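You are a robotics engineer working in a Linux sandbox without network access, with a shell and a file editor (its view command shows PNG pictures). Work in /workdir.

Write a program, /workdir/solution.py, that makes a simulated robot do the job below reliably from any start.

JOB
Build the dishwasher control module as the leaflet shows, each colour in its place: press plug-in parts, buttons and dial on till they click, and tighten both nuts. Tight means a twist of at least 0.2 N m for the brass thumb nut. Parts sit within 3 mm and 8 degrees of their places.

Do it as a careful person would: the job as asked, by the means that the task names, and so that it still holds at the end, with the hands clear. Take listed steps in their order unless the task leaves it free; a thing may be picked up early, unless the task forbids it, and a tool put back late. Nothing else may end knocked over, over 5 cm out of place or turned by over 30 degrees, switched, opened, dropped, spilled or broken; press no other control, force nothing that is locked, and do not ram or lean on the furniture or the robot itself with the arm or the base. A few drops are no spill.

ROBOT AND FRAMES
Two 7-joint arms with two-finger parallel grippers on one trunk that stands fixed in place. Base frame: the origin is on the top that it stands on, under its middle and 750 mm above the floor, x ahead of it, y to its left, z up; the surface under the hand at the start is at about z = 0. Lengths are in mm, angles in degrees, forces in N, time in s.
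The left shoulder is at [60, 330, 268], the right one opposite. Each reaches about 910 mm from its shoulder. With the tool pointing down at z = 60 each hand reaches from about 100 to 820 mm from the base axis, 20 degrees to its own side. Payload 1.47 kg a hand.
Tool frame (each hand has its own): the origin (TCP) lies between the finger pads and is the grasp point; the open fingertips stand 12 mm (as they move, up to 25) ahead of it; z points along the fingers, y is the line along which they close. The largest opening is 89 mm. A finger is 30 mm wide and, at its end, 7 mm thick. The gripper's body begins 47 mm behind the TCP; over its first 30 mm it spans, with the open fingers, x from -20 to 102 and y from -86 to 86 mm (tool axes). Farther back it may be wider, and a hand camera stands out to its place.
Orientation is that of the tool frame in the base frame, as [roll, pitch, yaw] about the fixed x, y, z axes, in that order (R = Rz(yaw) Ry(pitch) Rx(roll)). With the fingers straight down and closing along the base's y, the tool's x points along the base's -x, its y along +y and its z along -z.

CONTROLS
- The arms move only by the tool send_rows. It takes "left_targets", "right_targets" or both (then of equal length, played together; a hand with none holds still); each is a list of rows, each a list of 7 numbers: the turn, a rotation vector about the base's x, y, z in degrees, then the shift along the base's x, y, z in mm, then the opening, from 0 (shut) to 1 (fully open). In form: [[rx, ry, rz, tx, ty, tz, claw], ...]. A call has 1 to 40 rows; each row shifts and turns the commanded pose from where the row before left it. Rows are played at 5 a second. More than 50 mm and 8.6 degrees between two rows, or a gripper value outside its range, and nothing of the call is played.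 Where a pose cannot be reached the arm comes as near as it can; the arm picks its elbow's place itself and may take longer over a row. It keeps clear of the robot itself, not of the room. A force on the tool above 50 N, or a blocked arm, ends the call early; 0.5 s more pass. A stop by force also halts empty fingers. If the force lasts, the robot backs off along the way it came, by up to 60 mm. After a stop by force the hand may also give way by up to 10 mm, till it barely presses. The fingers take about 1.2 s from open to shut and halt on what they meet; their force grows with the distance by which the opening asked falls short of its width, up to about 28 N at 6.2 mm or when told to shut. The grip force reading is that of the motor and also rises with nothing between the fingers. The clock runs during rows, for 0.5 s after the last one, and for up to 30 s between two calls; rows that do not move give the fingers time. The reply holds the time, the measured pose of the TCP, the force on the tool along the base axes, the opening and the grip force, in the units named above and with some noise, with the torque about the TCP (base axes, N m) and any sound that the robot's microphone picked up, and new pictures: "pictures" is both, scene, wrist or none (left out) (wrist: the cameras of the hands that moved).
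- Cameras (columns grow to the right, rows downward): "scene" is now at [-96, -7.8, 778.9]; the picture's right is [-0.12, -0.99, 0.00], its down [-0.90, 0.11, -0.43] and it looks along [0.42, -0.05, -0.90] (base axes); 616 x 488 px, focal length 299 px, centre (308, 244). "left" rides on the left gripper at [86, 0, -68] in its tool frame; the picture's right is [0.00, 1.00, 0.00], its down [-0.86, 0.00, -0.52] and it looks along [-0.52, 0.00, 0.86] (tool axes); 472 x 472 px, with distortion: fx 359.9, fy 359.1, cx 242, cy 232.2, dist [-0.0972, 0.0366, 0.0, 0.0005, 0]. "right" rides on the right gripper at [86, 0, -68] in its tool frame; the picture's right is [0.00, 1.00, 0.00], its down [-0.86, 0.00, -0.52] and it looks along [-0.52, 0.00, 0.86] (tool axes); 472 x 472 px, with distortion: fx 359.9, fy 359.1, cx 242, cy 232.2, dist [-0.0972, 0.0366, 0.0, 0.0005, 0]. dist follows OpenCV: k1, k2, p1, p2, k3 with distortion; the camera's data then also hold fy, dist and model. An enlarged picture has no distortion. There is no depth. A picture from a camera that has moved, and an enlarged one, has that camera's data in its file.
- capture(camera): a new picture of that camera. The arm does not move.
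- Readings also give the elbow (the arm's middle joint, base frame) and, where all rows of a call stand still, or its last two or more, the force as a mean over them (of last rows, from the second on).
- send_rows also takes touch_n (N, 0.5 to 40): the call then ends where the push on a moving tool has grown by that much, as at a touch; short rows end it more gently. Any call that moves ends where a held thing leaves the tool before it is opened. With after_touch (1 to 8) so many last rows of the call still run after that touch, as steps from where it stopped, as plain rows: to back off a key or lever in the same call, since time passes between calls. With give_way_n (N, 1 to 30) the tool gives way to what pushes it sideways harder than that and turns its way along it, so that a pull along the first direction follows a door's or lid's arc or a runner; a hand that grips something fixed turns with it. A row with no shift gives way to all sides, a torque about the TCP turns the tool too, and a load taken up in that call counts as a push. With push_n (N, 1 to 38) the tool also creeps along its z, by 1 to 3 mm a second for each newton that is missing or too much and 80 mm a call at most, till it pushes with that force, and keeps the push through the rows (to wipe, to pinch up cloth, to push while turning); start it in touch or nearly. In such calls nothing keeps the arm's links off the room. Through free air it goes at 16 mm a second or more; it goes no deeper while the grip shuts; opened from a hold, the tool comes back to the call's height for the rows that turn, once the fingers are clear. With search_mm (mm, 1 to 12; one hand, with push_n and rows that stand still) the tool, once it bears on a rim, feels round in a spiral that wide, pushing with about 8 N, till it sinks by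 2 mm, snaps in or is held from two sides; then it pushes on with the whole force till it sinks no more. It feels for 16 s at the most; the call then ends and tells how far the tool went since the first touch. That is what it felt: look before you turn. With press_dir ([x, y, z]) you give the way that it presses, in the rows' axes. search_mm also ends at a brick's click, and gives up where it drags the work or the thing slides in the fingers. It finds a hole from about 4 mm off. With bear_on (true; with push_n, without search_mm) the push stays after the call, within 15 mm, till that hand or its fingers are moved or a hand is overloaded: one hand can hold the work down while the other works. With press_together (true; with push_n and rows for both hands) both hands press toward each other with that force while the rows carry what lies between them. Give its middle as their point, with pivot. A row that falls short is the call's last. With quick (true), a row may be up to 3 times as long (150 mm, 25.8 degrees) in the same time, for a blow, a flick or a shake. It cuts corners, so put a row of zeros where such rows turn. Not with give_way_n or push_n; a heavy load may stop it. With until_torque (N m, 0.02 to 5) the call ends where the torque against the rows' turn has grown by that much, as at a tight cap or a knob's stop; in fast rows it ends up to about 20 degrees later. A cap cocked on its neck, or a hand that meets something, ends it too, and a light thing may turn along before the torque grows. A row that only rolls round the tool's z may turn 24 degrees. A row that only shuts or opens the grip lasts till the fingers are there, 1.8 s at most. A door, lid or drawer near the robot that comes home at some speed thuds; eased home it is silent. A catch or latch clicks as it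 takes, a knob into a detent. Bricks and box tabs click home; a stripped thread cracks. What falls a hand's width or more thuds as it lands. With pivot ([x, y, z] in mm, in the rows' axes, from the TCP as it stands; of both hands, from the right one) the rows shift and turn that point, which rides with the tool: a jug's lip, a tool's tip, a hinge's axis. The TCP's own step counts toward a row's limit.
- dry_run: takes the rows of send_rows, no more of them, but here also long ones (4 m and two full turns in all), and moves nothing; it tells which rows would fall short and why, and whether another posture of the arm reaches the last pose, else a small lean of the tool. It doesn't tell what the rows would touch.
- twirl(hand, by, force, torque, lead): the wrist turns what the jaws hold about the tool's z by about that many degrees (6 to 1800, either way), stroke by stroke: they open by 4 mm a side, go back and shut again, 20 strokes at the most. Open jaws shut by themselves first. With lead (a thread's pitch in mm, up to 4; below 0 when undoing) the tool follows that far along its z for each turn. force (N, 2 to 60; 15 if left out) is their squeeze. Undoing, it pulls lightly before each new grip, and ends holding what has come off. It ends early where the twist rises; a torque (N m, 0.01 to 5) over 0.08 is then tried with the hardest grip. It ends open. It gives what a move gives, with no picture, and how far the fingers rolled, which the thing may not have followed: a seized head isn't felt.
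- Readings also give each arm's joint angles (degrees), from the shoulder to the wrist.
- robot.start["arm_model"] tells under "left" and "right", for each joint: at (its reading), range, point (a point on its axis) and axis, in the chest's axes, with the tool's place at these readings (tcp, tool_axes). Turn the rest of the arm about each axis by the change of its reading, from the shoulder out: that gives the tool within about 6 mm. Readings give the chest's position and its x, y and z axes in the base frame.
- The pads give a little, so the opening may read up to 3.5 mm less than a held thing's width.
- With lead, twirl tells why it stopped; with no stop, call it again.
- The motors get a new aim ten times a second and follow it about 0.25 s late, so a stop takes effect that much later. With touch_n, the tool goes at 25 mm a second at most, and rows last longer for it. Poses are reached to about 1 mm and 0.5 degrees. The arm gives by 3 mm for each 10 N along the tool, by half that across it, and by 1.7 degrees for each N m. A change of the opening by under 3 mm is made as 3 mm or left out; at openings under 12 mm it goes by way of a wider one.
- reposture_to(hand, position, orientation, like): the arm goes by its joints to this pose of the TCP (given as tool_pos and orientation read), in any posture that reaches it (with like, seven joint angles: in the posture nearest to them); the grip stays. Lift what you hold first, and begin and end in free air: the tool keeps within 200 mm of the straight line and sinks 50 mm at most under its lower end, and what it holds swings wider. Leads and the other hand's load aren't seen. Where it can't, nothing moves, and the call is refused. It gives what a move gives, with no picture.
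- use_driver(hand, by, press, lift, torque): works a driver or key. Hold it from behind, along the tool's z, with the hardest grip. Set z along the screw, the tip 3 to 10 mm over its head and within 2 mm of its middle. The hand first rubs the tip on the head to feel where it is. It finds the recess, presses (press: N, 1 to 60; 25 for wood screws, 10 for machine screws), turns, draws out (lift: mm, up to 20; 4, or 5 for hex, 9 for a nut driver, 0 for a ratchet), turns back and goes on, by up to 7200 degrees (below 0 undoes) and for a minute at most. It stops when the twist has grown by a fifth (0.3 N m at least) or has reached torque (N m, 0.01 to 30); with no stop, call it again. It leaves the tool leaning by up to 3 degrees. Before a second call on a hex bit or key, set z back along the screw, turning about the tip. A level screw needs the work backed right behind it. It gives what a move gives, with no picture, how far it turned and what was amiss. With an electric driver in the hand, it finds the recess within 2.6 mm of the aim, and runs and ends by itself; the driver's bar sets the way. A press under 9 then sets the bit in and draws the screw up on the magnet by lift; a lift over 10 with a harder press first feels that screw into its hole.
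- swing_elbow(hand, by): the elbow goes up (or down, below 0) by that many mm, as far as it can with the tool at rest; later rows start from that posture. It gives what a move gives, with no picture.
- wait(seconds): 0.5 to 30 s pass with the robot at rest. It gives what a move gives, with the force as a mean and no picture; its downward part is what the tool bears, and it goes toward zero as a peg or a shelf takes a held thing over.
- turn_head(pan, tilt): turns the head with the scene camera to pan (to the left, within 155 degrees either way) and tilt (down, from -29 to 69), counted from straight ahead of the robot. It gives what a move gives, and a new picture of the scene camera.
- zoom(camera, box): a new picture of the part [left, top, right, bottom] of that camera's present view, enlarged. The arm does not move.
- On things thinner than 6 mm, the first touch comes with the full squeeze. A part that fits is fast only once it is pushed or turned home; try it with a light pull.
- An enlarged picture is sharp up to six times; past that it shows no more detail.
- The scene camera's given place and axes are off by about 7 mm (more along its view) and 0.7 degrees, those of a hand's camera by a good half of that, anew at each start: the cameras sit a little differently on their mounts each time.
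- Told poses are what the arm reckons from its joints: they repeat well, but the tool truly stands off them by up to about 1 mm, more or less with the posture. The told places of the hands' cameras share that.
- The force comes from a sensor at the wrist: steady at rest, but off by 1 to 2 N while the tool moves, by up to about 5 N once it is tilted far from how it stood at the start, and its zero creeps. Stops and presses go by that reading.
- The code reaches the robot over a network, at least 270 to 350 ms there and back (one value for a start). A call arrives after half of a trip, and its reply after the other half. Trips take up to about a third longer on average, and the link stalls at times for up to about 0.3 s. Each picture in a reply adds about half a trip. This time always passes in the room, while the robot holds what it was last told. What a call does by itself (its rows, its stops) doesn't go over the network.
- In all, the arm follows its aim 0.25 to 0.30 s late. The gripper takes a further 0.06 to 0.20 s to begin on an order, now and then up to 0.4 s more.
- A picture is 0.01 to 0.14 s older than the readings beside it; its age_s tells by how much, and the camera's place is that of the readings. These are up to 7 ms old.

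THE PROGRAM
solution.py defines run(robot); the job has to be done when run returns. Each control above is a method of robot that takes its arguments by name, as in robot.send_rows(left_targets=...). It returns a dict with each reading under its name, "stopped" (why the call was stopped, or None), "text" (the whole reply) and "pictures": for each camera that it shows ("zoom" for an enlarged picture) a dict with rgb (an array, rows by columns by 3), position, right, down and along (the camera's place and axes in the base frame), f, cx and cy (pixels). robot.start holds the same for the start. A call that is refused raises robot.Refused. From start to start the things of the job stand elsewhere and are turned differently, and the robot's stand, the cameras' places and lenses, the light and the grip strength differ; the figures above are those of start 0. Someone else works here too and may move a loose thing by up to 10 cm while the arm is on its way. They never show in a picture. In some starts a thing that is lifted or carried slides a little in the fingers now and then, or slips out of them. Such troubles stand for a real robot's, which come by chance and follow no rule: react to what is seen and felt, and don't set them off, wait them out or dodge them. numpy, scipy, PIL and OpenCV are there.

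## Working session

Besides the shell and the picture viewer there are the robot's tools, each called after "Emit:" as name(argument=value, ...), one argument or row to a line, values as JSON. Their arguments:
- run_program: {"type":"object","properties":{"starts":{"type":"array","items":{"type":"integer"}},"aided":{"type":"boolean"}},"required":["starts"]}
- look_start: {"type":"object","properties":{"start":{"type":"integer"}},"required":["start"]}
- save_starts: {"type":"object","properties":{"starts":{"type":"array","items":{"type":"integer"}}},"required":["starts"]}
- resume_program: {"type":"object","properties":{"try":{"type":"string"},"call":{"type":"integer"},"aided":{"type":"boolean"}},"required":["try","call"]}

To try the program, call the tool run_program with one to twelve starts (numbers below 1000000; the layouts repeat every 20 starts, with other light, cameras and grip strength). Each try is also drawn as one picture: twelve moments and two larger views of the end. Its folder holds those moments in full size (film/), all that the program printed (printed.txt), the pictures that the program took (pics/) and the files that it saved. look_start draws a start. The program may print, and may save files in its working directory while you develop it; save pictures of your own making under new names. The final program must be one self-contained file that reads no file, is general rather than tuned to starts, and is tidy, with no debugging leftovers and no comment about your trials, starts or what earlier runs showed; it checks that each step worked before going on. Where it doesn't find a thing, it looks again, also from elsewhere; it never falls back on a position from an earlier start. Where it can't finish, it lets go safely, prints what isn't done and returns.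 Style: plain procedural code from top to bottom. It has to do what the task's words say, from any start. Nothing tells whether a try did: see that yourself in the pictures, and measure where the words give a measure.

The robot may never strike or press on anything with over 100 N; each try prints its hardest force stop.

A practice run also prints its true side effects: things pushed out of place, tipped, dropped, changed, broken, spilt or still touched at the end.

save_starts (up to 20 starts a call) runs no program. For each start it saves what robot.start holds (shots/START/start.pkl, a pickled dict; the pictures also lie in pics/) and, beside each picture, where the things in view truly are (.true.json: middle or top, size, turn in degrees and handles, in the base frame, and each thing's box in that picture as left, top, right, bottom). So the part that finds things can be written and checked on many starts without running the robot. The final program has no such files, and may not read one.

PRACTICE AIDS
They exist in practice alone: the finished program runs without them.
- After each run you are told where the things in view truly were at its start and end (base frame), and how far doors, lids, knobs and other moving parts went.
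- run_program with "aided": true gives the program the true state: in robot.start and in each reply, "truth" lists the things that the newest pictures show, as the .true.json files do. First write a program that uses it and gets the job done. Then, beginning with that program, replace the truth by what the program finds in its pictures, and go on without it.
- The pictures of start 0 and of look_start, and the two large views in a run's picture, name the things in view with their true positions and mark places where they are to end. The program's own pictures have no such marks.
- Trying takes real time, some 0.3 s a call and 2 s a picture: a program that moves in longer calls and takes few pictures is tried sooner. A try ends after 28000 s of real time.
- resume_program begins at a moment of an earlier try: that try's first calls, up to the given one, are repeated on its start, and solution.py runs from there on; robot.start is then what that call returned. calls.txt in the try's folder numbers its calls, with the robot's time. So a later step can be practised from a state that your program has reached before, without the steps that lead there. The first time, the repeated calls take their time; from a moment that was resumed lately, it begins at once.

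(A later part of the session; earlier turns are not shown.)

```bash
cd /workdir; ls; ls dev runs; cat dev/base.py
```

```text
dev
pics
runs
shots
solution.py
start0
dev:
base.py
e1.py
e2.py
e3.py
e4.py
e5.py
e6.py
fb.py
fh.py
fh2.py
fitlib.py
pb.pkl
pf.pkl
ph.pkl
ph2.pkl
s1.png
s2.png
sh.py
sheet.py
t1.py
t2.py

runs:
002_start1
003_start0
004_start0
005_start0
006_start0
007_start0
007_start4
007_start7
008_start0
import numpy as np, cv2, time, pickle
from scipy.spatial.transform import Rotation as Rot
np.set_printoptions(precision=2, suppress=True, linewidth=200)
S = {'cmd': {}, 'log': []}
def rpy(o): return Rot.from_euler('xyz', o, degrees=True).as_matrix()
def Rz(a): return Rot.from_euler('z', a, degrees=True).as_matrix()
def Ry(a): return Rot.from_euler('y', a, degrees=True).as_matrix()
def Rx(a): return Rot.from_euler('x', a, degrees=True).as_matrix()
DOWN = np.diag([-1., 1., -1.])
def tool(az, tilt=0.):
    "az: direction of the camera from the tool; tilt>0 raises the camera side"
    return Rz(az) @ Ry(-tilt) @ np.diag([1., -1., -1.])
def note(r, tag=None):
    if 'left_tool_pos' in r: S['r'] = r
    if r.get('pictures'): S['log'].append((tag, {k: v for k, v in S['r'].items() if k not in ('pictures', 'text')}, r['pictures']))
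    return r
def pose(h):
    r = S['r']
    return np.array(r[h+'_tool_pos'], float), rpy(r[h+'_orientation'])
def resync(h): S['cmd'][h] = pose(h)
def begin(robot):
    note(robot.start)
    for h in ('left', 'right'): resync(h)
def rows_to(h, p, R, claw, step=45., turn=8., spin=None):
    p0, R0 = S['cmd'][h]
    d = np.array(p, float) - p0
    if spin is None: spin = 0.
    rv = Rot.from_matrix(Rz(-spin) @ R @ R0.T).as_rotvec(degrees=True)
    n = max(1, int(np.ceil(max(np.linalg.norm(d)/step, (np.linalg.norm(rv)+abs(spin))/turn))))
    Rs = [Rz(spin*k/n) @ Rot.from_rotvec(rv*k/n, degrees=True).as_matrix() for k in range(n+1)]
    return [[float(x) for x in list(Rot.from_matrix(Rs[k+1] @ Rs[k].T).as_rotvec(degrees=True)) + list(d/n) + [claw]] for k in range(n)]
def move(robot, h, p, R, claw=1., step=45., spin=None, still=0, tag=None, **kw):
    rows = rows_to(h, p, R, claw, step, spin=spin) + [[0,0,0,0,0,0,claw]]*still
    while len(rows) > 40:
        note(robot.send_rows(**{h+'_targets': rows[:40]})); rows = rows[40:]
    r = note(robot.send_rows(**{h+'_targets': rows}, **kw), tag)
    S['cmd'][h] = (np.array(p, float), R)
    q, Q = pose(h)
    print('move', h, np.array(p), 'err', q-p, Rot.from_matrix(Q@R.T).as_rotvec(degrees=True), 'stop', r['stopped'], 'j', r[h+'_joint angles'], 'F', r[h+'_force'], 'o', r[h+'_opening'], r[h+'_grip_force'])
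    extra = [l for l in r['text'].split('\n') if not l.startswith(('left_', 'right_', 'clock', 'chest', 'head', 'left joints', 'right joints'))]
    if extra: print('    ', extra)
    if r['stopped']: resync(h)
    return r
def save(name='log'):
    pickle.dump(S['log'], open(name+'.pkl','wb'))
CAM_P = np.array([86.4, 0, -67.5])
def project(c, P):
    P = np.atleast_2d(np.array(P, float)) - c['position']
    z = P @ c['along']; x = P @ c['right'] / z; y = P @ c['down'] / z
    if 'dist' in c:
        k1, k2, p1, p2, k3 = c['dist']; r2 = x*x + y*y
        g = 1 + k1*r2 + k2*r2*r2 + k3*r2**3
        x, y = x*g + 2*p1*x*y + p2*(r2+2*x*x), y*g + p1*(r2+2*y*y) + 2*p2*x*y
    return np.c_[c['cx'] + c['f']*x, c['cy'] + c.get('fy', c['f'])*y]
def zoom_at(robot, h, c, P, size, tag=None):
    u, v = project(c, P)[0]
    half = min(236, max(39.5, size/2 * c['f'] / ((np.array(P)-c['position']) @ c['along'])))
    u = np.clip(u, half, 472-half); v = np.clip(v, half, 472-half)
    return note(robot.zoom(camera=h, box=[float(u-half), float(v-half), float(u+half), float(v+half)]), tag)['pictures']['zoom']
def cam_move(robot, h, cpos, R, claw=1., **kw):
    return move(robot, h, np.array(cpos) - R @ CAM_P, R, claw, **kw)
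def aim(robot, h, P, dist, R, claw=1., **kw):
    "put the camera so that its axis passes through P"
    a = R @ np.array([-0.5153, 0, 0.857])
    return cam_move(robot, h, np.array(P) - dist*a, R, claw, **kw)
def cap(robot, h, tag=None):
    return note(robot.capture(camera=h), tag)['pictures'][h]
def chain(h, q):
    m = S['arm'][h]; R = np.eye(3); t = np.zeros(3); pts = []; axs = []
    for i in range(7):
        a = np.array(m['axis'][i]); p = np.array(m['point'][i]) + S['chest']
        pts.append(R @ p + t); axs.append(R @ a)
        Q = Rot.from_rotvec(a / np.linalg.norm(a) * np.radians(q[i] - m['at'][i])).as_matrix()
        t = t + R @ (p - Q @ p); R = R @ Q
    return R @ (np.array(m['tcp']) + S['chest']) + t, R @ np.array(m['tool_axes']).T, np.array(pts), np.array(axs)
def ik(h, p, R, q0=None, j3=0.):
    sg = -1. if h == 'left' else 1.
    if q0 is None:
        sh = np.array(S['arm'][h]['point'][0]); az = np.degrees(np.arctan2(p[1]-sh[1], p[0]-sh[0]))
        caz = np.degrees(np.arctan2(R[1,1], R[0,1])) + 90
        q0 = np.array([sg*az, -10, j3, 130, 0, 60, sg*((az - caz + 180) % 360 - 180)])
    q = np.array(q0, float); free = [0,1,3,4,5,6]
    for it in range(60):
        t, Q, pts, axs = chain(h, q)
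        e = np.r_[p - t, 200*Rot.from_matrix(R @ Q.T).as_rotvec()]
        if np.linalg.norm(e) < .05: break
        J = np.c_[np.cross(axs, t - pts), 200*axs].T[:, free]
        d = np.degrees(np.linalg.solve(J.T @ J + 4*np.eye(6), J.T @ e))
        q[free] += d * min(1, 20/np.abs(d).max())
    q[6] = (q[6] + 180) % 360 - 180
    return q, np.linalg.norm(e)
def begin(robot):
    note(robot.start)
    S['arm'] = robot.start['arm_model']; S['chest'] = np.array(robot.start['chest position'])
    for h in ('left', 'right'): resync(h)
def repost(robot, h, p, R):
    q, e = ik(h, np.array(p, float), R)
    try:
        r = note(robot.reposture_to(hand=h, position=[float(x) for x in p], orientation=[float(x) for x in Rot.from_matrix(R).as_euler('xyz', degrees=True)], like=[float(x) for x in q]))
    except robot.Refused as ex:
        print('refused', h, p, q, ex); return None
    S['cmd'][h] = (np.array(p, float), R)
    a, Q = pose(h)
    print('repost', h, np.array(p), 'err', a-p, Rot.from_matrix(Q@R.T).as_rotvec(degrees=True), 'want', q, 'j', r[h+'_joint angles'], r['clock'], r['stopped'])
    return r
def spin_m(axis, ang):
    K = np.cross(np.eye(3), axis / np.linalg.norm(axis)); a = np.radians(ang)[:, None, None]
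    return np.eye(3) + np.sin(a) * K + (1 - np.cos(a)) * (K @ K)
def fk(h, q):
    m = S['arm'][h]; R = np.tile(np.eye(3), (len(q), 1, 1)); t = np.zeros((len(q), 3)); pts = []; axs = []
    for i in range(7):
        a = np.array(m['axis'][i]); p = np.array(m['point'][i]) + S['chest']
        pts.append(R @ p + t); axs.append(R @ a)
        R = R @ spin_m(a, q[:, i] - m['at'][i]); t = pts[-1] - R @ p
    return R @ (np.array(m['tcp']) + S['chest']) + t, R @ np.array(m['tool_axes']).T, np.stack(pts, 1), np.stack(axs, 1)
def postures(h, p, R):
    m = S['arm'][h]; sg = m['axis'][0][2]; sh = np.array(m['point'][0]) + S['chest']
    w = p - 200 * R[:, 2] - sh; az = np.arctan2(w[1], w[0]); n = np.array([-np.sin(az), np.cos(az), 0])
    side = np.array([0, 60, -60, 120, -120, 180, -180, 230, -230.])
    caz = np.degrees(np.arctan2(R[1, 1], R[0, 1])) + 90
    q = np.tile([sg * np.degrees(az), -25, 0, 140, 0, 60, sg * ((np.degrees(az) - caz + 180) % 360 - 180)], (len(side), 1))
    for it in range(40):
        t, Q, pts, axs = fk(h, q)
        e = np.c_[p - t, 200 * Rot.from_matrix(R @ Q.transpose(0, 2, 1)).as_rotvec(), .3 * (side - (pts[:, 3] - sh) @ n)]
        Je = np.cross(axs, pts[:, 3:4] - pts) @ n * (np.arange(7) < 3)
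        J = np.concatenate([np.cross(axs, t[:, None] - pts), 200 * axs, .3 * Je[..., None]], 2)
        d = np.degrees(np.linalg.solve(J @ J.transpose(0, 2, 1) + 50 * np.eye(7), (J @ e[..., None])))[..., 0]
        q += d * np.minimum(1, 15 / np.abs(d).max(1))[:, None]
    q[:, 6] = (q[:, 6] + 180) % 360 - 180
    rg = np.array(m['range']); mar = np.minimum(q - rg[:, 0], rg[:, 1] - q)
    cost = np.abs(side) / 60 + (np.maximum(0, [25, 20, 30, 12, 30, 20, 25] - mar) ** 2).sum(1) / 40 + 100 * (mar.min(1) < 1) + np.minimum(200, 20 * np.linalg.norm(e[:, :6], axis=1))
    k = np.argsort(cost)
    return cost[k], q[k], pts[k]
def repost(robot, h, p, R, low=None):
    p = np.array(p, float)
    c, q, _ = postures(h, p if low is None else np.array(low, float), R)
    if low is not None:
        c2, q2, _ = postures(h, p, R); q = q2[[np.argmin(np.abs(q2 - q[0])[:, [0, 2, 4, 6]].sum(1) + 1000 * (c2 > 100))]]
    try:
        r = note(robot.reposture_to(hand=h, position=[float(x) for x in p], orientation=[float(x) for x in Rot.from_matrix(R).as_euler('xyz', degrees=True)], like=[float(x) for x in q[0]]))
    except robot.Refused as ex:
        print('refused', h, p, q[0], ex); return None
    S['cmd'][h] = (p, R)
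    print('repost', h, p, 'cost', round(c[0],1), 'want', q[0].round(), 'j', r[h+'_joint angles'], r['clock'], r['stopped'])
    return r
def rel(robot, h, rows, **kw):
    r = note(robot.send_rows(**{h+'_targets': [[float(x) for x in w] for w in rows]}, **kw)); resync(h)
    print('rel', h, r[h+'_tool_pos'], r[h+'_orientation'], 'F', r[h+'_force'], 'T', r[h+'_wrist_torque'], 'o', r[h+'_opening'], r[h+'_grip_force'], 'stop:', r['stopped'], [l for l in r['text'].split('\n') if not l.startswith(('left_', 'right_', 'clock', 'chest', 'head', 'left joints', 'right joints'))], [k for k in r if not k.startswith(('left', 'right', 'clock', 'chest', 'head','stopped','text','pictures'))])
    return r
import builtins
LOG = []
def print(*a): 
    open('log.txt', 'a').write(' '.join(str(x) for x in a) + '\n')
```

```bash
cd /workdir; cat dev/fitlib.py; cat dev/e6.py; cat dev/sh.py; cat dev/sheet.py
```

```text
exec(open('/workdir/dev/base.py').read())
import json,glob
from scipy.optimize import least_squares
def load(run,n):
    f=glob.glob(f'/workdir/runs/{run}*/pics/{n:03d}_*.json')[0]; c=json.load(open(f))
    for k in ('position','right','down','along'): c[k]=np.array(c[k])
    c['rgb']=cv2.imread(f[:-4]+'png')[:,:,::-1].copy(); return c
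def camR(c): return Rot.from_matrix(np.array([c['right'],c['down'],c['along']]).T).as_matrix()
def withpose(c,R,p):
    d=dict(c); d['right'],d['down'],d['along']=R.T; d['position']=p; return d
def adj(c,m):
    R=camR(c); return withpose(c,R@Rot.from_rotvec(m[3:6],degrees=True).as_matrix(),c['position']+R@m[:3])
def seg(a,b,n,trim=.08):
    a=np.array(a,float);b=np.array(b,float); t=np.linspace(trim,1-trim,n)[:,None]
    return np.c_[a+(b-a)*t, np.tile((b-a)/np.linalg.norm(b-a),(n,1))]
def rect(x,y,z,w,d,n=6,m=None,trim=.1):
    c=[(x-w/2,y-d/2,z),(x+w/2,y-d/2,z),(x+w/2,y+d/2,z),(x-w/2,y+d/2,z)]
    return np.vstack([seg(c[i],c[(i+1)%4],(n,m or n)[i%2],trim) for i in range(4)])
def circ(x,y,z,r,n=16):
    a=np.arange(n)*2*np.pi/n
    return np.c_[x+r*np.cos(a),y+r*np.sin(a),z+0*a,-np.sin(a),np.cos(a),0*a]
def cylsil(x,y,z0,z1,r,eye,n=5):
    d=np.array([eye[0]-x,eye[1]-y]); a=np.arctan2(d[1],d[0]); b=np.arccos(min(1,r/np.linalg.norm(d)))
    return np.vstack([seg((x+r*np.cos(t),y+r*np.sin(t),z0),(x+r*np.cos(t),y+r*np.sin(t),z1),n) for t in (a+b,a-b)])
def hidden(P,eye,solids,eps=.15):
    d=eye-P; d[np.abs(d)<1e-9]=1e-9; out=np.zeros(len(P),bool)
    for s in solids:
        if len(s)==6:
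            x,y,w,dd,z0,z1=s; lo=np.array([x-w/2,y-dd/2,z0])+eps; hi=np.array([x+w/2,y+dd/2,z1])-eps
            a=(lo-P)/d;b=(hi-P)/d; t0=np.minimum(a,b).max(1);t1=np.maximum(a,b).min(1)
        else:
            x,y,r,z0,z1=s; o=P[:,:2]-[x,y]; A=(d[:,:2]**2).sum(1);B=(o*d[:,:2]).sum(1);C=(o*o).sum(1)-(r-eps)**2
            D=B*B-A*C; q=np.sqrt(np.maximum(D,0)); a=(z0+eps-P[:,2])/d[:,2];b=(z1-eps-P[:,2])/d[:,2]
            t0=np.maximum((-B-q)/A,np.minimum(a,b));t1=np.minimum((-B+q)/A,np.maximum(a,b)); t1[D<0]=-1
        out|=(t1>np.maximum(t0,0))&(t0<1)
    return out
def find(img,uv,n,reach,thr=6):
    s=np.arange(-reach-1.5,reach+1.51,.5); tau=np.c_[-n[:,1],n[:,0]]
    prof=0
    for t in (-1.2,0,1.2):
        q=(uv[:,None]+s[None,:,None]*n[:,None]+t*tau[:,None]).astype(np.float32)
        prof=prof+cv2.remap(img,q[...,0],q[...,1],cv2.INTER_LINEAR,borderMode=cv2.BORDER_REPLICATE)/3
    g=np.linalg.norm(prof[:,4:]-prof[:,:-4],axis=2); s=s[2:-2]
    pk=(g[:,1:-1]>=g[:,:-2])&(g[:,1:-1]>g[:,2:])
    sc=g[:,1:-1]*pk*np.exp(-.5*(s[1:-1]/reach*1.3)**2); k=sc.argmax(1)+1; i=np.arange(len(uv))
    a,b,c=g[i,k-1],g[i,k],g[i,k+1]
    return s[k]+.25*(a-c)/np.minimum(a-2*b+c,-1e-6), (sc.max(1)>thr)
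def fit(model,par,free,cams,groups,reaches,out=None,half=0.,fixmount=False):
    "par has ox oy oz yaw and m0..m5; per-group pose slack"
    G=sorted(set(groups)); x=np.r_[[par[k] for k in free],np.zeros(6*len(G))]; nf=len(free)
    imgs=[cv2.GaussianBlur(c['rgb'].astype(np.float32),(0,0),.6) for c in cams]
    def state(x):
        p=dict(par); p.update(zip(free,x[:nf])); R=Rz(p['yaw']); o=np.array([p['ox'],p['oy'],p['oz']]); cs=[]
        for c,g in zip(cams,groups):
            k=nf+6*G.index(g); c=adj(c,np.array([p[f'm{i}'] for i in range(6)])+x[k:k+6])
            cs.append(withpose(c,R.T@camR(c),R.T@(c['position']-o)))
        return p,cs
    for reach in reaches:
        p,cs=state(x); M=[]
        for c,img in zip(cs,imgs):
            E,sol=model(p,c['position']); uv=project(c,E[:,:3])-half; t=project(c,E[:,:3]+.1*E[:,3:])-half-uv; t/=np.linalg.norm(t,axis=1)[:,None]; n=np.c_[-t[:,1],t[:,0]]
            ok=~hidden(E[:,:3],c['position'],sol)&(uv>3).all(1)&(uv<468).all(1)&((E[:,:3]-c['position'])@c['along']>50)
            rp=max(1.5,reach*c['f']/np.linalg.norm(c['position']))
            d,good=find(img,uv,n,rp); ok&=good
            M.append((ok,(uv+d[:,None]*n)[ok],n[ok],rp))
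        def res(x):
            p,cs=state(x); r=[]
            for c,(ok,q,n,rp) in zip(cs,M):
                E,_=model(p,c['position']); e=((project(c,E[ok,:3])-half-q)*n).sum(1); sc=max(.4,rp/4)
                r.append(np.sign(e)*np.sqrt(np.log1p((e/sc)**2)))
            return np.r_[np.concatenate(r),x[nf:]/np.tile([.3,.3,.3,.06,.06,.06],len(G)),[(p[f'm{i}'])/(3 if i<3 else .4) for i in range(6)]]
        x=least_squares(res,x,max_nfev=6,x_scale='jac').x
    p,cs=state(x)
    es=[np.median(np.abs(((project(c,model(p,c['position'])[0][ok,:3])-half-q)*n).sum(1))) for c,(ok,q,n,rp) in zip(cs,M)]
    print('med px',np.array(es)); print({k:round(float(p[k]),2) for k in free}); print(x[nf:].reshape(-1,6))
    if out:
        from sheet import sheet
        ims=[]
        for c in cs:
            im=cv2.resize(c['rgb'][:,:,::-1],None,fx=2,fy=2,interpolation=cv2.INTER_CUBIC); E,sol=model(p,c['position'])
            for u,v in (project(c,E[~hidden(E[:,:3],c['position'],sol),:3])-half)*2+.5: 
                if abs(u)<2000 and abs(v)<2000: cv2.circle(im,(int(u*16),int(v*16)),16,(0,0,255),-1,cv2.LINE_AA,4)
            ims.append(im)
        sheet([ims[i] for i in out],2,'/workdir/dev/s1.png')
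    return p
def run(robot):
    begin(robot); h = 'left'
    move(robot, 'right', [310, -400, 330], tool(180))
    move(robot, h, [310, 330, 300], tool(180))
    repost(robot, h, [330, 100, 150], tool(0))
    for o, z in ((88.7, 12), (50, 22), (30, 25), (16, 25), (0, 25)):
        c = o/88.7
        move(robot, h, [330, 100, z+5], tool(0), c, still=5)
        rel(robot, h, [[0,0,0,0,0,-.5,c]]*20, touch_n=3)
        rel(robot, h, [[0,0,0,0,0,0,c]]*2)
        rel(robot, h, [[0,0,0,0,0,12,c]])
    for tilt in (55, -33):
        c = .25; R = tool(120, tilt)
        repost(robot, h, [380, 70, 80], R); 
        move(robot, h, [380, 70, 34], R, c, still=5)
        rel(robot, h, [[0,0,0,0,0,-.5,c]]*30, touch_n=3)
        rel(robot, h, [[0,0,0,0,0,0,c]]*2)
        rel(robot, h, [[0,0,0,0,0,40,c]]*2)
    # board
    R = tool(-.05); B = np.array([250.82, 290, 8+10+23.5])
    repost(robot, h, B+[0,0,80], R, B); c = 46/88.7
    move(robot, h, B+[0,0,30], R, c, still=3)
    move(robot, h, B, R, c, step=5, touch_n=5)
    rel(robot, h, [[0,0,0,0,0,0,0]])
    move(robot, h, B+[0,0,90], R, 0, step=20, still=3)
    cap(robot, h, 'boardhand')
    R = tool(144.17+90); H = np.array([260.56, -117.02, 18+10+23.5])
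    move(robot, h, [280, 80, 140], tool(0), 0)
    move(robot, h, H+[0,0,80], R, 0, spin=-125.8, still=3)
    cap(robot, h, 'boardhand')
    move(robot, h, H+[0,0,47], R, 0, still=2)
    rel(robot, h, [[0,0,0,0,0,-1,0]]*14, touch_n=6)
    rel(robot, h, [[0,0,0,0,0,-3,0]]*13, touch_n=8)
    rel(robot, h, [[0,0,0,0,0,0,0]]*2)
    rel(robot, h, [[0,0,0,0,0,0,c]])
    rel(robot, h, [[0,0,0,0,0,25,c]]*4, pictures='wrist')
    # relay
    R = tool(90); P = np.array([349, 342, 8+8+25.]); c = 28/88.7
    repost(robot, h, P+[0,0,90], R, P)
    move(robot, h, P+[0,0,70], R, c, still=3)
    cc = cap(robot, h, 'pre'); zoom_at(robot, h, cc, [349,342,19], 60, 'pre')
    move(robot, h, P, R, c, step=10, touch_n=5)
    rel(robot, h, [[0,0,0,0,0,0,0]])
    move(robot, h, P+[0,0,90], R, 0, step=20)
    R = tool(144.17+180); T = np.array([260.56,-117.02,22+8+25.]) + Rz(144.17) @ [-72,42,0]
    repost(robot, h, T+[0,0,70], R, T)
    move(robot, h, T+[0,0,30], R, 0, still=2)
    cc = cap(robot, h, 'hand'); zoom_at(robot, h, cc, T+[0,0,30-22], 40, 'hand')
    move(robot, h, T+[0,0,9], R, 0, still=2)
    for k in range(6):
        rel(robot, h, [[0,0,0,0,0,-1,0]]*3+[[0,0,0,0,0,0,0]]*2)
        if S['r'][h+'_force'][2] > 25: break
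    rel(robot, h, [[0,0,0,0,0,0,0]]*3, push_n=30)
    print(S['r']['text'])
    rel(robot, h, [[0,0,0,0,0,0,.25]])
    rel(robot, h, [[0,0,0,0,0,25,.25]]*3, pictures='wrist')
    save()
import sys,glob,cv2; sys.path.insert(0,'/workdir/dev')
from sheet import sheet
# usage: sh.py run first last cols scale [flip]
run=sorted(glob.glob(f'/workdir/runs/{sys.argv[1]}*'))[-1]
fs=sorted(glob.glob(run+'/pics/*.png'),key=lambda f:int(f.split('/')[-1].split('_')[0]))
a,b=int(sys.argv[2]),int(sys.argv[3])
fs=[f for f in fs if a<=int(f.split('/')[-1].split('_')[0])<=b]
ims=[cv2.imread(f) for f in fs]
if len(sys.argv)>6: ims=[i[::-1,::-1].copy() for i in ims]
sheet(ims,int(sys.argv[4]),'/workdir/dev/s1.png',float(sys.argv[5]),[f.split('/')[-1][:-4] for f in fs])
print(len(fs))
import cv2, numpy as np, sys
def sheet(files, cols, out, scale=1.0, labels=None):
    ims=[cv2.imread(f) if isinstance(f,str) else f for f in files]
    ims=[cv2.resize(i,None,fx=scale,fy=scale,interpolation=cv2.INTER_AREA if scale<1 else cv2.INTER_CUBIC) for i in ims]
    h=max(i.shape[0] for i in ims); w=max(i.shape[1] for i in ims)
    rows=(len(ims)+cols-1)//cols
    S=np.zeros((rows*h,cols*w,3),np.uint8)
    for k,i in enumerate(ims):
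        r,c=divmod(k,cols)
        S[r*h:r*h+i.shape[0],c*w:c*w+i.shape[1]]=i
        if labels: cv2.putText(S,str(labels[k]),(c*w+4,r*h+16),0,0.55,(0,0,255),2)
    cv2.imwrite(out,S)
if __name__=='__main__':
    out=sys.argv[1]; cols=int(sys.argv[2]); sc=float(sys.argv[3]); fs=sys.argv[4:]
    sheet(fs,cols,out,sc,[f.split('/')[-1][:-4] for f in fs])
```

View /workdir/start0/pics/000_scene.png

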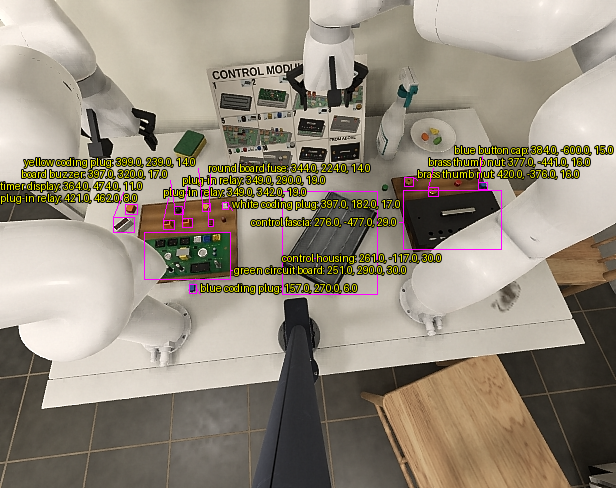

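```bash
cd /workdir; cat runs/008_start0/log.txt | cut -c1-330; cat shots/0/pics/*scene*.true.json | head -c 1500; ls shots/0 shots/0/pics
```

```text
move right [ 310 -400  330] err [ 1.1  0.7 -0.4] [0.  0.1 0. ] stop None j [29.2, -51.1, -27.0, 135.0, -20.6, 92.7, -169.5] F [-0.2, -0.1, -0.2] o 88.7 0.1
move left [310 330 300] err [-0.5  0.  -0.5] [ 0.  -0.4  0. ] stop None j [-43.6, -55.0, 27.4, 141.8, 22.3, 89.7, 152.9] F [-0.4, -0.1, -0.2] o 88.7 0.0
repost left [330. 100. 150.] cost 0.0 want [ 40. -16.  -0. 147.  -0.  49.  40.] j [39.1, -15.8, 1.3, 147.0, 0.6, 48.9, 40.1] 7.8 None
move left [330 100  17] err [-0.5  0.1  0.2] [-0.   0.2  0.3] stop None j [38.1, 5.6, 2.2, 152.9, -0.3, 21.6, 40.9] F [-0.2, -1.8, 1.1] o 88.7 0.1
rel left [330.0, 99.4, 15.9] [-179.9, 0.2, 0.3] F [-0.1, -1.6, 1.0] T [0.08, 0.02, 0.01] o 88.7 0.1 stop: stopped in row 6 (left hand): the force on the tool changed by as much as was asked; the commanded pose now lies on the row's line, as far along as the tool got ["stopped in row 6 (left hand): the force on the tool changed b
rel left [330.0, 99.5, 15.9] [-179.9, 0.2, 0.3] F [-0.1, -1.3, 1.0] T [0.03, 0.02, 0.01] o 88.7 0.0 stop: None [] []
rel left [329.4, 101.0, 27.7] [-180.0, 0.2, 0.3] F [-0.2, 0.1, -0.2] T [-0.01, -0.03, 0.0] o 88.7 0.1 stop: None [] []
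move left [330 100  27] err [ 0.5 -1.  -0.3] [-0.  -0.3 -0.2] stop None j [38.1, 3.8, 2.3, 152.9, -0.8, 23.1, 41.0] F [-0.2, 0.3, 0.0] o 50.0 0.1
rel left [330.6, 99.1, 23.0] [180.0, -0.3, -0.2] F [-0.1, 0.0, 0.4] T [0.01, 0.01, -0.01] o 50.0 0.2 stop: stopped in row 11 (left hand): the force on the tool changed by as much as was asked; the commanded pose now lies on the row's line, as far along as the tool got ["stopped in row 11 (left hand): the force on the tool change
rel left [330.7, 99.1, 23.0] [180.0, -0.3, -0.2] F [0.0, 0.0, 0.3] T [0.01, 0.01, -0.01] o 50.0 0.1 stop: None [] []
rel left [330.2, 99.2, 35.2] [179.9, -0.3, -0.2] F [0.0, 0.0, -0.2] T [0.0, 0.01, 0.0] o 50.0 0.1 stop: None [] []
move left [330 100  30] err [ 0.2 -0.3  0. ] [ 0.   0.2 -0.2] stop None j [37.9, 3.1, 2.4, 152.7, -0.1, 24.3, 40.2] F [0.1, -0.1, 0.1] o 29.9 0.0
rel left [330.1, 99.7, 25.2] [-180.0, 0.2, -0.2] F [-0.1, 0.1, 0.3] T [-0.01, -0.01, 0.0] o 29.9 0.0 stop: stopped in row 12 (left hand): the force on the tool changed by as much as was asked; the commanded pose now lies on the row's line, as far along as the tool got ["stopped in row 12 (left hand): the force on the tool change
rel left [330.2, 99.6, 25.2] [-180.0, 0.2, -0.2] F [0.0, -0.1, -0.1] T [0.01, 0.0, 0.0] o 29.9 0.0 stop: None [] []
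rel left [329.7, 100.1, 37.4] [-180.0, 0.2, -0.2] F [0.2, 0.0, -0.1] T [0.0, 0.03, 0.0] o 29.9 0.0 stop: None [] []
move left [330 100  30] err [ 0.2 -0.2  0. ] [ 0.   0.2 -0.2] stop None j [37.8, 3.2, 2.6, 152.7, -0.1, 24.3, 40.2] F [-0.1, 0.1, 0.0] o 16.0 0.0
rel left [331.1, 99.7, 25.4] [-180.0, 0.2, -0.2] F [0.1, 0.1, 0.0] T [-0.02, 0.02, 0.0] o 16.0 0.1 stop: stopped in row 10 (left hand): the force on the tool changed by as much as was asked; the commanded pose now lies on the row's line, as far along as the tool got ["stopped in row 10 (left hand): the force on the tool changed 
rel left [331.2, 99.7, 25.4] [-180.0, 0.2, -0.2] F [0.0, 0.1, 0.0] T [-0.01, 0.0, -0.01] o 16.0 0.0 stop: None [] []
rel left [330.6, 100.4, 37.1] [-180.0, 0.2, -0.2] F [0.2, 0.3, -0.2] T [-0.04, 0.04, -0.01] o 16.0 0.1 stop: None [] []
move left [330 100  30] err [ 0.  -0.6  0.8] [ 0.  -0.3  0.3] stop None j [37.8, 2.9, 2.7, 153.0, -0.8, 23.9, 41.5] F [0.0, 0.1, 0.1] o 0.0 22.5
rel left [330.0, 99.6, 24.6] [180.0, -0.3, 0.3] F [-0.1, 0.3, 0.2] T [-0.04, 0.0, 0.0] o 0.0 22.7 stop: stopped in row 14 (left hand): the force on the tool changed by as much as was asked; the commanded pose now lies on the row's line, as far along as the tool got ["stopped in row 14 (left hand): the force on the tool changed b
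rel left [330.0, 99.6, 24.6] [180.0, -0.3, 0.3] F [-0.1, 0.3, 0.2] T [-0.04, 0.0, 0.0] o 0.0 22.3 stop: None [] []
rel left [329.6, 99.9, 36.5] [179.9, -0.4, 0.3] F [0.0, 0.1, -0.2] T [-0.02, 0.01, 0.0] o 0.0 22.8 stop: None [] []
repost left [380.  70.  80.] cost 2.0 want [ 80.  57. -48.  83.  14. 106. 146.] j [79.1, 56.9, -46.9, 83.2, 13.4, 105.7, 146.5] 48.3 None
move left [380  70  34] err [-0.2  0.1 -0.2] [-0.  0. -0.] stop None j [77.7, 61.1, -44.5, 83.1, 15.6, 101.6, 147.5] F [0.0, 0.0, -0.1] o 21.9 0.1
rel left [379.8, 70.0, 26.8] [-180.0, -55.1, 119.9] F [-0.3, 0.2, 0.2] T [0.02, 0.03, -0.02] o 21.9 0.4 stop: stopped in row 18 (left hand): the force on the tool changed by as much as was asked; the commanded pose now lies on the row's line, as far along as the tool got ["stopped in row 18 (left hand): the force on the tool cha
rel left [379.8, 70.0, 26.8] [-180.0, -55.1, 119.9] F [-0.1, 0.0, 0.1] T [0.01, 0.01, -0.01] o 21.9 0.0 stop: None [] []
rel left [379.9, 70.0, 107.3] [179.9, -54.9, 120.0] F [-0.2, 0.0, -0.3] T [0.01, 0.0, -0.03] o 21.9 0.0 stop: None [] []
repost left [380.  70.  80.] cost 1.0 want [-41. -10.  84. 152. 101.  18.  70.] j [-39.4, -8.3, 82.9, 151.5, 100.9, 16.1, 68.9] 61.2 None
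move left [380  70  34] err [ 0.1 -0.1 -0.2] [ 0.22  0.03 -0.15] stop None j [-66.1, -24.5, 109.0, 149.9, 115.6, 30.9, 61.2] F [0.0, 0.5, -0.2] o 21.9 0.1
rel left [380.4, 70.0, 29.3] [179.9, 32.8, 119.8] F [-0.1, 0.7, 1.0] T [-0.07, 0.0, -0.03] o 21.9 0.0 stop: stopped in row 11 (left hand): the force on the tool changed by as much as was asked; the commanded pose now lies on the row's line, as far along as the tool got ["stopped in row 11 (left hand): the force on the tool chang
rel left [380.3, 69.9, 29.3] [179.9, 32.8, 119.8] F [0.2, 0.7, 1.3] T [-0.04, 0.01, -0.02] o 21.9 0.1 stop: None [] []
rel left [379.7, 70.1, 109.4] [179.9, 32.8, 119.8] F [-0.1, 0.6, -0.1] T [-0.08, -0.02, -0.02] o 21.9 0.1 stop: None [] []
refused left [250.82 290.   121.5 ] [-34.41 -77.96  50.3  172.65  49.35  82.7  -28.76] it found no way there; nothing moved
move left [250.82 290.    71.5 ] err [-0.52 -0.4  -0.7 ] [-0.2   0.3   0.45] stop None j [-2.5, -48.0, 23.4, 181.1, 24.0, 47.3, -2.9] F [0.0, 0.3, -0.2] o 46.1 0.1
move left [250.82 290.    41.5 ] err [-0.42 -0.5  29.4 ] [-0.2   0.3   0.45] stop None j [-2.5, -48.0, 23.4, 181.1, 24.0, 47.2, -2.9] F [-0.1, 0.0, -0.1] o 46.1 0.1
     ["left hand out of reach, approached as far as the arm can: row 1 (row 1: the arm would meet the robot's body; short by 5.0 mm and 0.0 degrees)"]
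rel left [250.4, 289.5, 70.8] [179.8, 0.3, 0.4] F [0.0, 0.2, -0.1] T [-0.03, -0.01, 0.0] o 0.0 22.6 stop: None [] []
move left [250.82 290.   131.5 ] err [-0.12 -0.4   0.  ] [ 0.3  -0.   -0.15] stop None j [-4.4, -60.0, 19.6, 174.8, 18.3, 64.9, -2.6] F [0.0, 0.1, -0.3] o 0.0 22.8
move left [280  80 140] err [-0.4 -0.5  0.4] [ 0.5  0.2 -0.2] stop None j [-1.7, -28.9, 50.1, 150.2, 27.3, 53.1, 27.1] F [0.1, 0.4, 0.1] o 0.0 22.6
move left [ 260.56 -117.02  131.5 ] err [0.54 0.22 0.7 ] [-0.14 -0.02  0.03] stop None j [9.3, 20.0, 59.9, 120.0, -22.1, 51.7, -44.1] F [-0.1, 0.4, -0.2] o 0.0 22.5
move left [ 260.56 -117.02   98.5 ] err [0.04 0.22 0.3 ] [-0.14 -0.02  0.03] stop None j [12.7, 23.8, 55.9, 121.5, -26.8, 47.7, -40.9] F [0.0, 0.2, 0.0] o 0.0 22.6
rel left [260.9, -116.7, 85.5] [-179.9, -0.1, -125.8] F [0.0, 0.4, 0.1] T [-0.06, 0.0, 0.0] o 0.0 22.3 stop: None [] []
rel left [260.8, -117.0, 46.1] [-179.9, -0.1, -125.8] F [-0.1, 0.4, -0.1] T [-0.07, 0.0, 0.0] o 0.0 23.0 stop: None [] []
rel left [260.8, -116.9, 46.3] [-179.9, -0.1, -125.8] F [-0.1, 0.4, 0.1] T [-0.06, -0.03, 0.01] o 0.0 22.9 stop: None [] []
rel left [260.8, -116.9, 46.2] [-179.9, -0.1, -125.8] F [-0.2, 0.4, 0.1] T [-0.06, -0.03, 0.0] o 46.1 0.1 stop: None [] []
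rel left [260.8, -116.6, 146.4] [-179.8, -0.1, -125.8] F [0.0, 0.1, -0.3] T [-0.02, -0.02, -0.01] o 46.1 0.2 stop: None [] []
repost left [349. 342. 131.] cost 0.0 want [ -2. -28.  -0. 161.  -0.  48.  88.] j [-3.0, -28.4, 0.6, 160.6, 0.4, 47.7, 87.2] 104.9 None
move left [349. 342. 111.] err [-0.1  0.   0.1] [-0. -0.  0.] stop None j [-3.1, -25.2, 0.8, 162.2, 0.5, 43.0, 87.2] F [0.1, 0.4, -0.1] o 28.1 0.0
move left [349. 342.  41.] err [-0.2  0.   0.2] [-0. -0.  0.] stop None j [-3.4, -10.6, 1.2, 165.5, 0.5, 25.0, 87.2] F [-0.2, 0.4, 0.0] o 28.1 0.1
rel left [348.9, 342.0, 41.1] [180.0, 0.0, 90.0] F [-0.1, 0.4, -0.1] T [-0.07, -0.02, 0.0] o 16.0 28.0 stop: None [] []
move left [349. 342. 131.] err [-0.2 -0.4  1.1] [-0.  -0.1  0. ] stop None j [-3.6, -28.5, 1.4, 160.6, 0.9, 47.8, 86.9] F [-0.1, 0.6, -0.2] o 16.0 28.1
repost left [ 294.35 -193.22  125.  ] cost 0.0 want [ 66.  26.   0. 100.  -0.  54.  30.] j [64.7, 26.0, 1.5, 99.7, -0.8, 54.6, 30.6] 117.4 None
move left [ 294.35 -193.22   85.  ] err [-0.25  0.22 -0.1 ] [-0.14 -0.02 -0.07] stop None j [64.3, 29.0, 1.7, 102.2, -1.0, 48.7, 30.6] F [0.2, 0.3, -0.2] o 16.0 27.4
move left [ 294.35 -193.22   64.  ] err [-0.35  0.32 -0.1 ] [-0.08  0.06 -0.07] stop None j [64.3, 31.0, 1.8, 102.8, -1.2, 46.1, 30.7] F [0.1, 0.3, -0.1] o 16.0 28.0
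rel left [294.2, -193.3, 60.8] [179.9, 0.0, -35.9] F [0.1, 0.6, 0.0] T [-0.09, 0.01, 0.0] o 16.0 28.2 stop: None [] []
rel left [294.2, -193.2, 58.1] [179.9, 0.0, -35.9] F [-0.1, 0.5, -0.1] T [-0.08, -0.02, 0.0] o 16.0 27.9 stop: None [] []
rel left [294.2, -193.1, 54.6] [179.9, 0.0, -35.9] F [0.0, 0.5, 0.0] T [-0.07, 0.0, 0.0] o 16.0 27.8 stop: None [] []
rel left [294.4, -193.2, 51.9] [179.9, 0.0, -35.9] F [-0.1, 0.5, -0.1] T [-0.07, -0.01, 0.0] o 16.0 28.4 stop: None [] []
rel left [294.3, -193.8, 51.3] [179.9, -0.1, -35.9] F [-0.4, 1.3, 3.5] T [-0.02, 0.02, 0.0] o 16.0 27.7 stop: None [] []
rel left [294.6, -194.2, 51.3] [179.8, -0.1, -36.0] F [-1.5, 2.7, 8.2] T [-0.01, 0.05, 0.0] o 16.0 27.9 stop: None [] []
rel left [296.1, -196.9, 51.0] [179.8, -0.4, -35.9] F [-3.8, 9.1, 28.3] T [0.28, 0.09, 0.02] o 16.0 28.3 stop: None [] []
clock: 134.1
left_tool_pos: [296.1, -196.9, 51.0]
left_orientation: [179.8, -0.4, -35.9]
left_force: [-3.8, 9.1, 28.3]
left_mean force: [-3.28, 7.8, 22.72]
left_wrist_torque: [0.28, 0.09, 0.02]
left_opening: 16.0
left_grip_force: 28.3
left_joint angles: [64.3, 32.9, 1.8, 102.4, -1.5, 44.3, 30.9]
left_elbow: [147.2, 146.0, 486.2]
right_tool_pos: [311.0, -399.3, 329.8]
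right_orientation: [180.0, 0.0, -180.0]
right_force: [-0.3, -0.4, -0.1]
right_mean force: [-0.26, -0.3, -0.04]
right_wrist_torque: [0.06, -0.03, 0.01]
right_opening: 88.7
right_grip_force: 0.1
right_joint angles: [29.2, -51.1, -27.0, 135.0, -20.7, 92.7, -169.5]
right_elbow: [-101.9, -448.2, 487.9]
left joints allow a turn about the tool's z of: [240.0, -170.0]
chest position: [-0.0, 0.1, 267.8]
chest axes: [[1.0, 0.0, 0.0003], [0.0, 1.0, -0.0002], [-0.0003, 0.0002, 1.0]]
head pan, tilt: [-6.9, 64.8]
rel left [296.0, -196.7, 51.2] [179.8, -0.5, -35.9] F [0.0, 0.5, -0.1] T [-0.08, -0.01, -0.01] o 21.9 0.2 stop: None [] []
rel left [294.7, -192.9, 106.8] [179.9, 0.2, -35.9] F [0.0, 0.7, -0.4] T [-0.1, -0.01, -0.01] o 21.9 0.1 stop: None [] []
{"time_s": 0.0, "things": [{"name": "control housing", "centre": [261.0, -117.0, 30.0], "size": [280.0, 160.0, 59.0], "yaw": 144.0, "tilt": 0, "foot_top_z": [0.0, 59.0], "box": [282, 191, 377, 294]}, {"name": "green circuit board", "centre": [251.0, 290.0, 30.0], "size": [240.0, 120.0, 43.0], "yaw": -90.0, "tilt": 0, "foot_top_z": [8.0, 51.0], "box": [144, 232, 230, 279]}, {"name": "control fascia", "centre": [276.0, -477.0, 29.0], "size": [264.0, 144.0, 42.0], "yaw": -88.0, "tilt": 0, "foot_top_z": [8.0, 50.0], "box": [403, 190, 501, 249]}, {"name": "plug-in relay", "centre": [421.0, 462.0, 8.0], "size": [20.0, 16.0, 22.0], "yaw": 74.0, "tilt": 90, "foot_top_z": [0.0, 16.0], "box": [125, 204, 137, 214]}, {"name": "plug-in relay", "centre": [349.0, 342.0, 19.0], "size": [20.0, 16.0, 22.0], "yaw": -90.0, "tilt": 0, "foot_top_z": [8.0, 30.0], "box": [163, 220, 174, 229]}, {"name": "plug-in relay", "centre": [349.0, 290.0, 19.0], "size": [20.0, 16.0, 22.0], "yaw": -90.0, "tilt": 0, "foot_top_z": [8.0, 30.0], "box": [182, 218, 192, 227]},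 {"name": "round board fuse", "centre": [344.0, 224.0, 14.0], "size": [12.0, 12.0, 18.0], "yaw": -179.0, "tilt": 90, "foot_top_z": [8.0, 20.0], "box": [208, 219, 213, 226]}, {"name": "round board fuse", "centre": [349.0, 186.0, 17.0], "size": [12.0, 12.0, 18.0], "yaw": -90.0, "tilt": 0, "foot_top_z": [8.0, 26.0]}, {"name": "timer display", "centre": [364.0, 474.0, 11.0], "size": [46.0, 20.0, 22.0], "yaw": -47.0, "tilt": 0, "foot_top_z": [0.0, 22.shots/0:
pics
start.pkl

shots/0/pics:
000_left.json
000_left.png
000_left.true.json
000_right.json
000_right.png
000_right.true.json
000_scene.json
000_scene.png
000_scene.true.json
```

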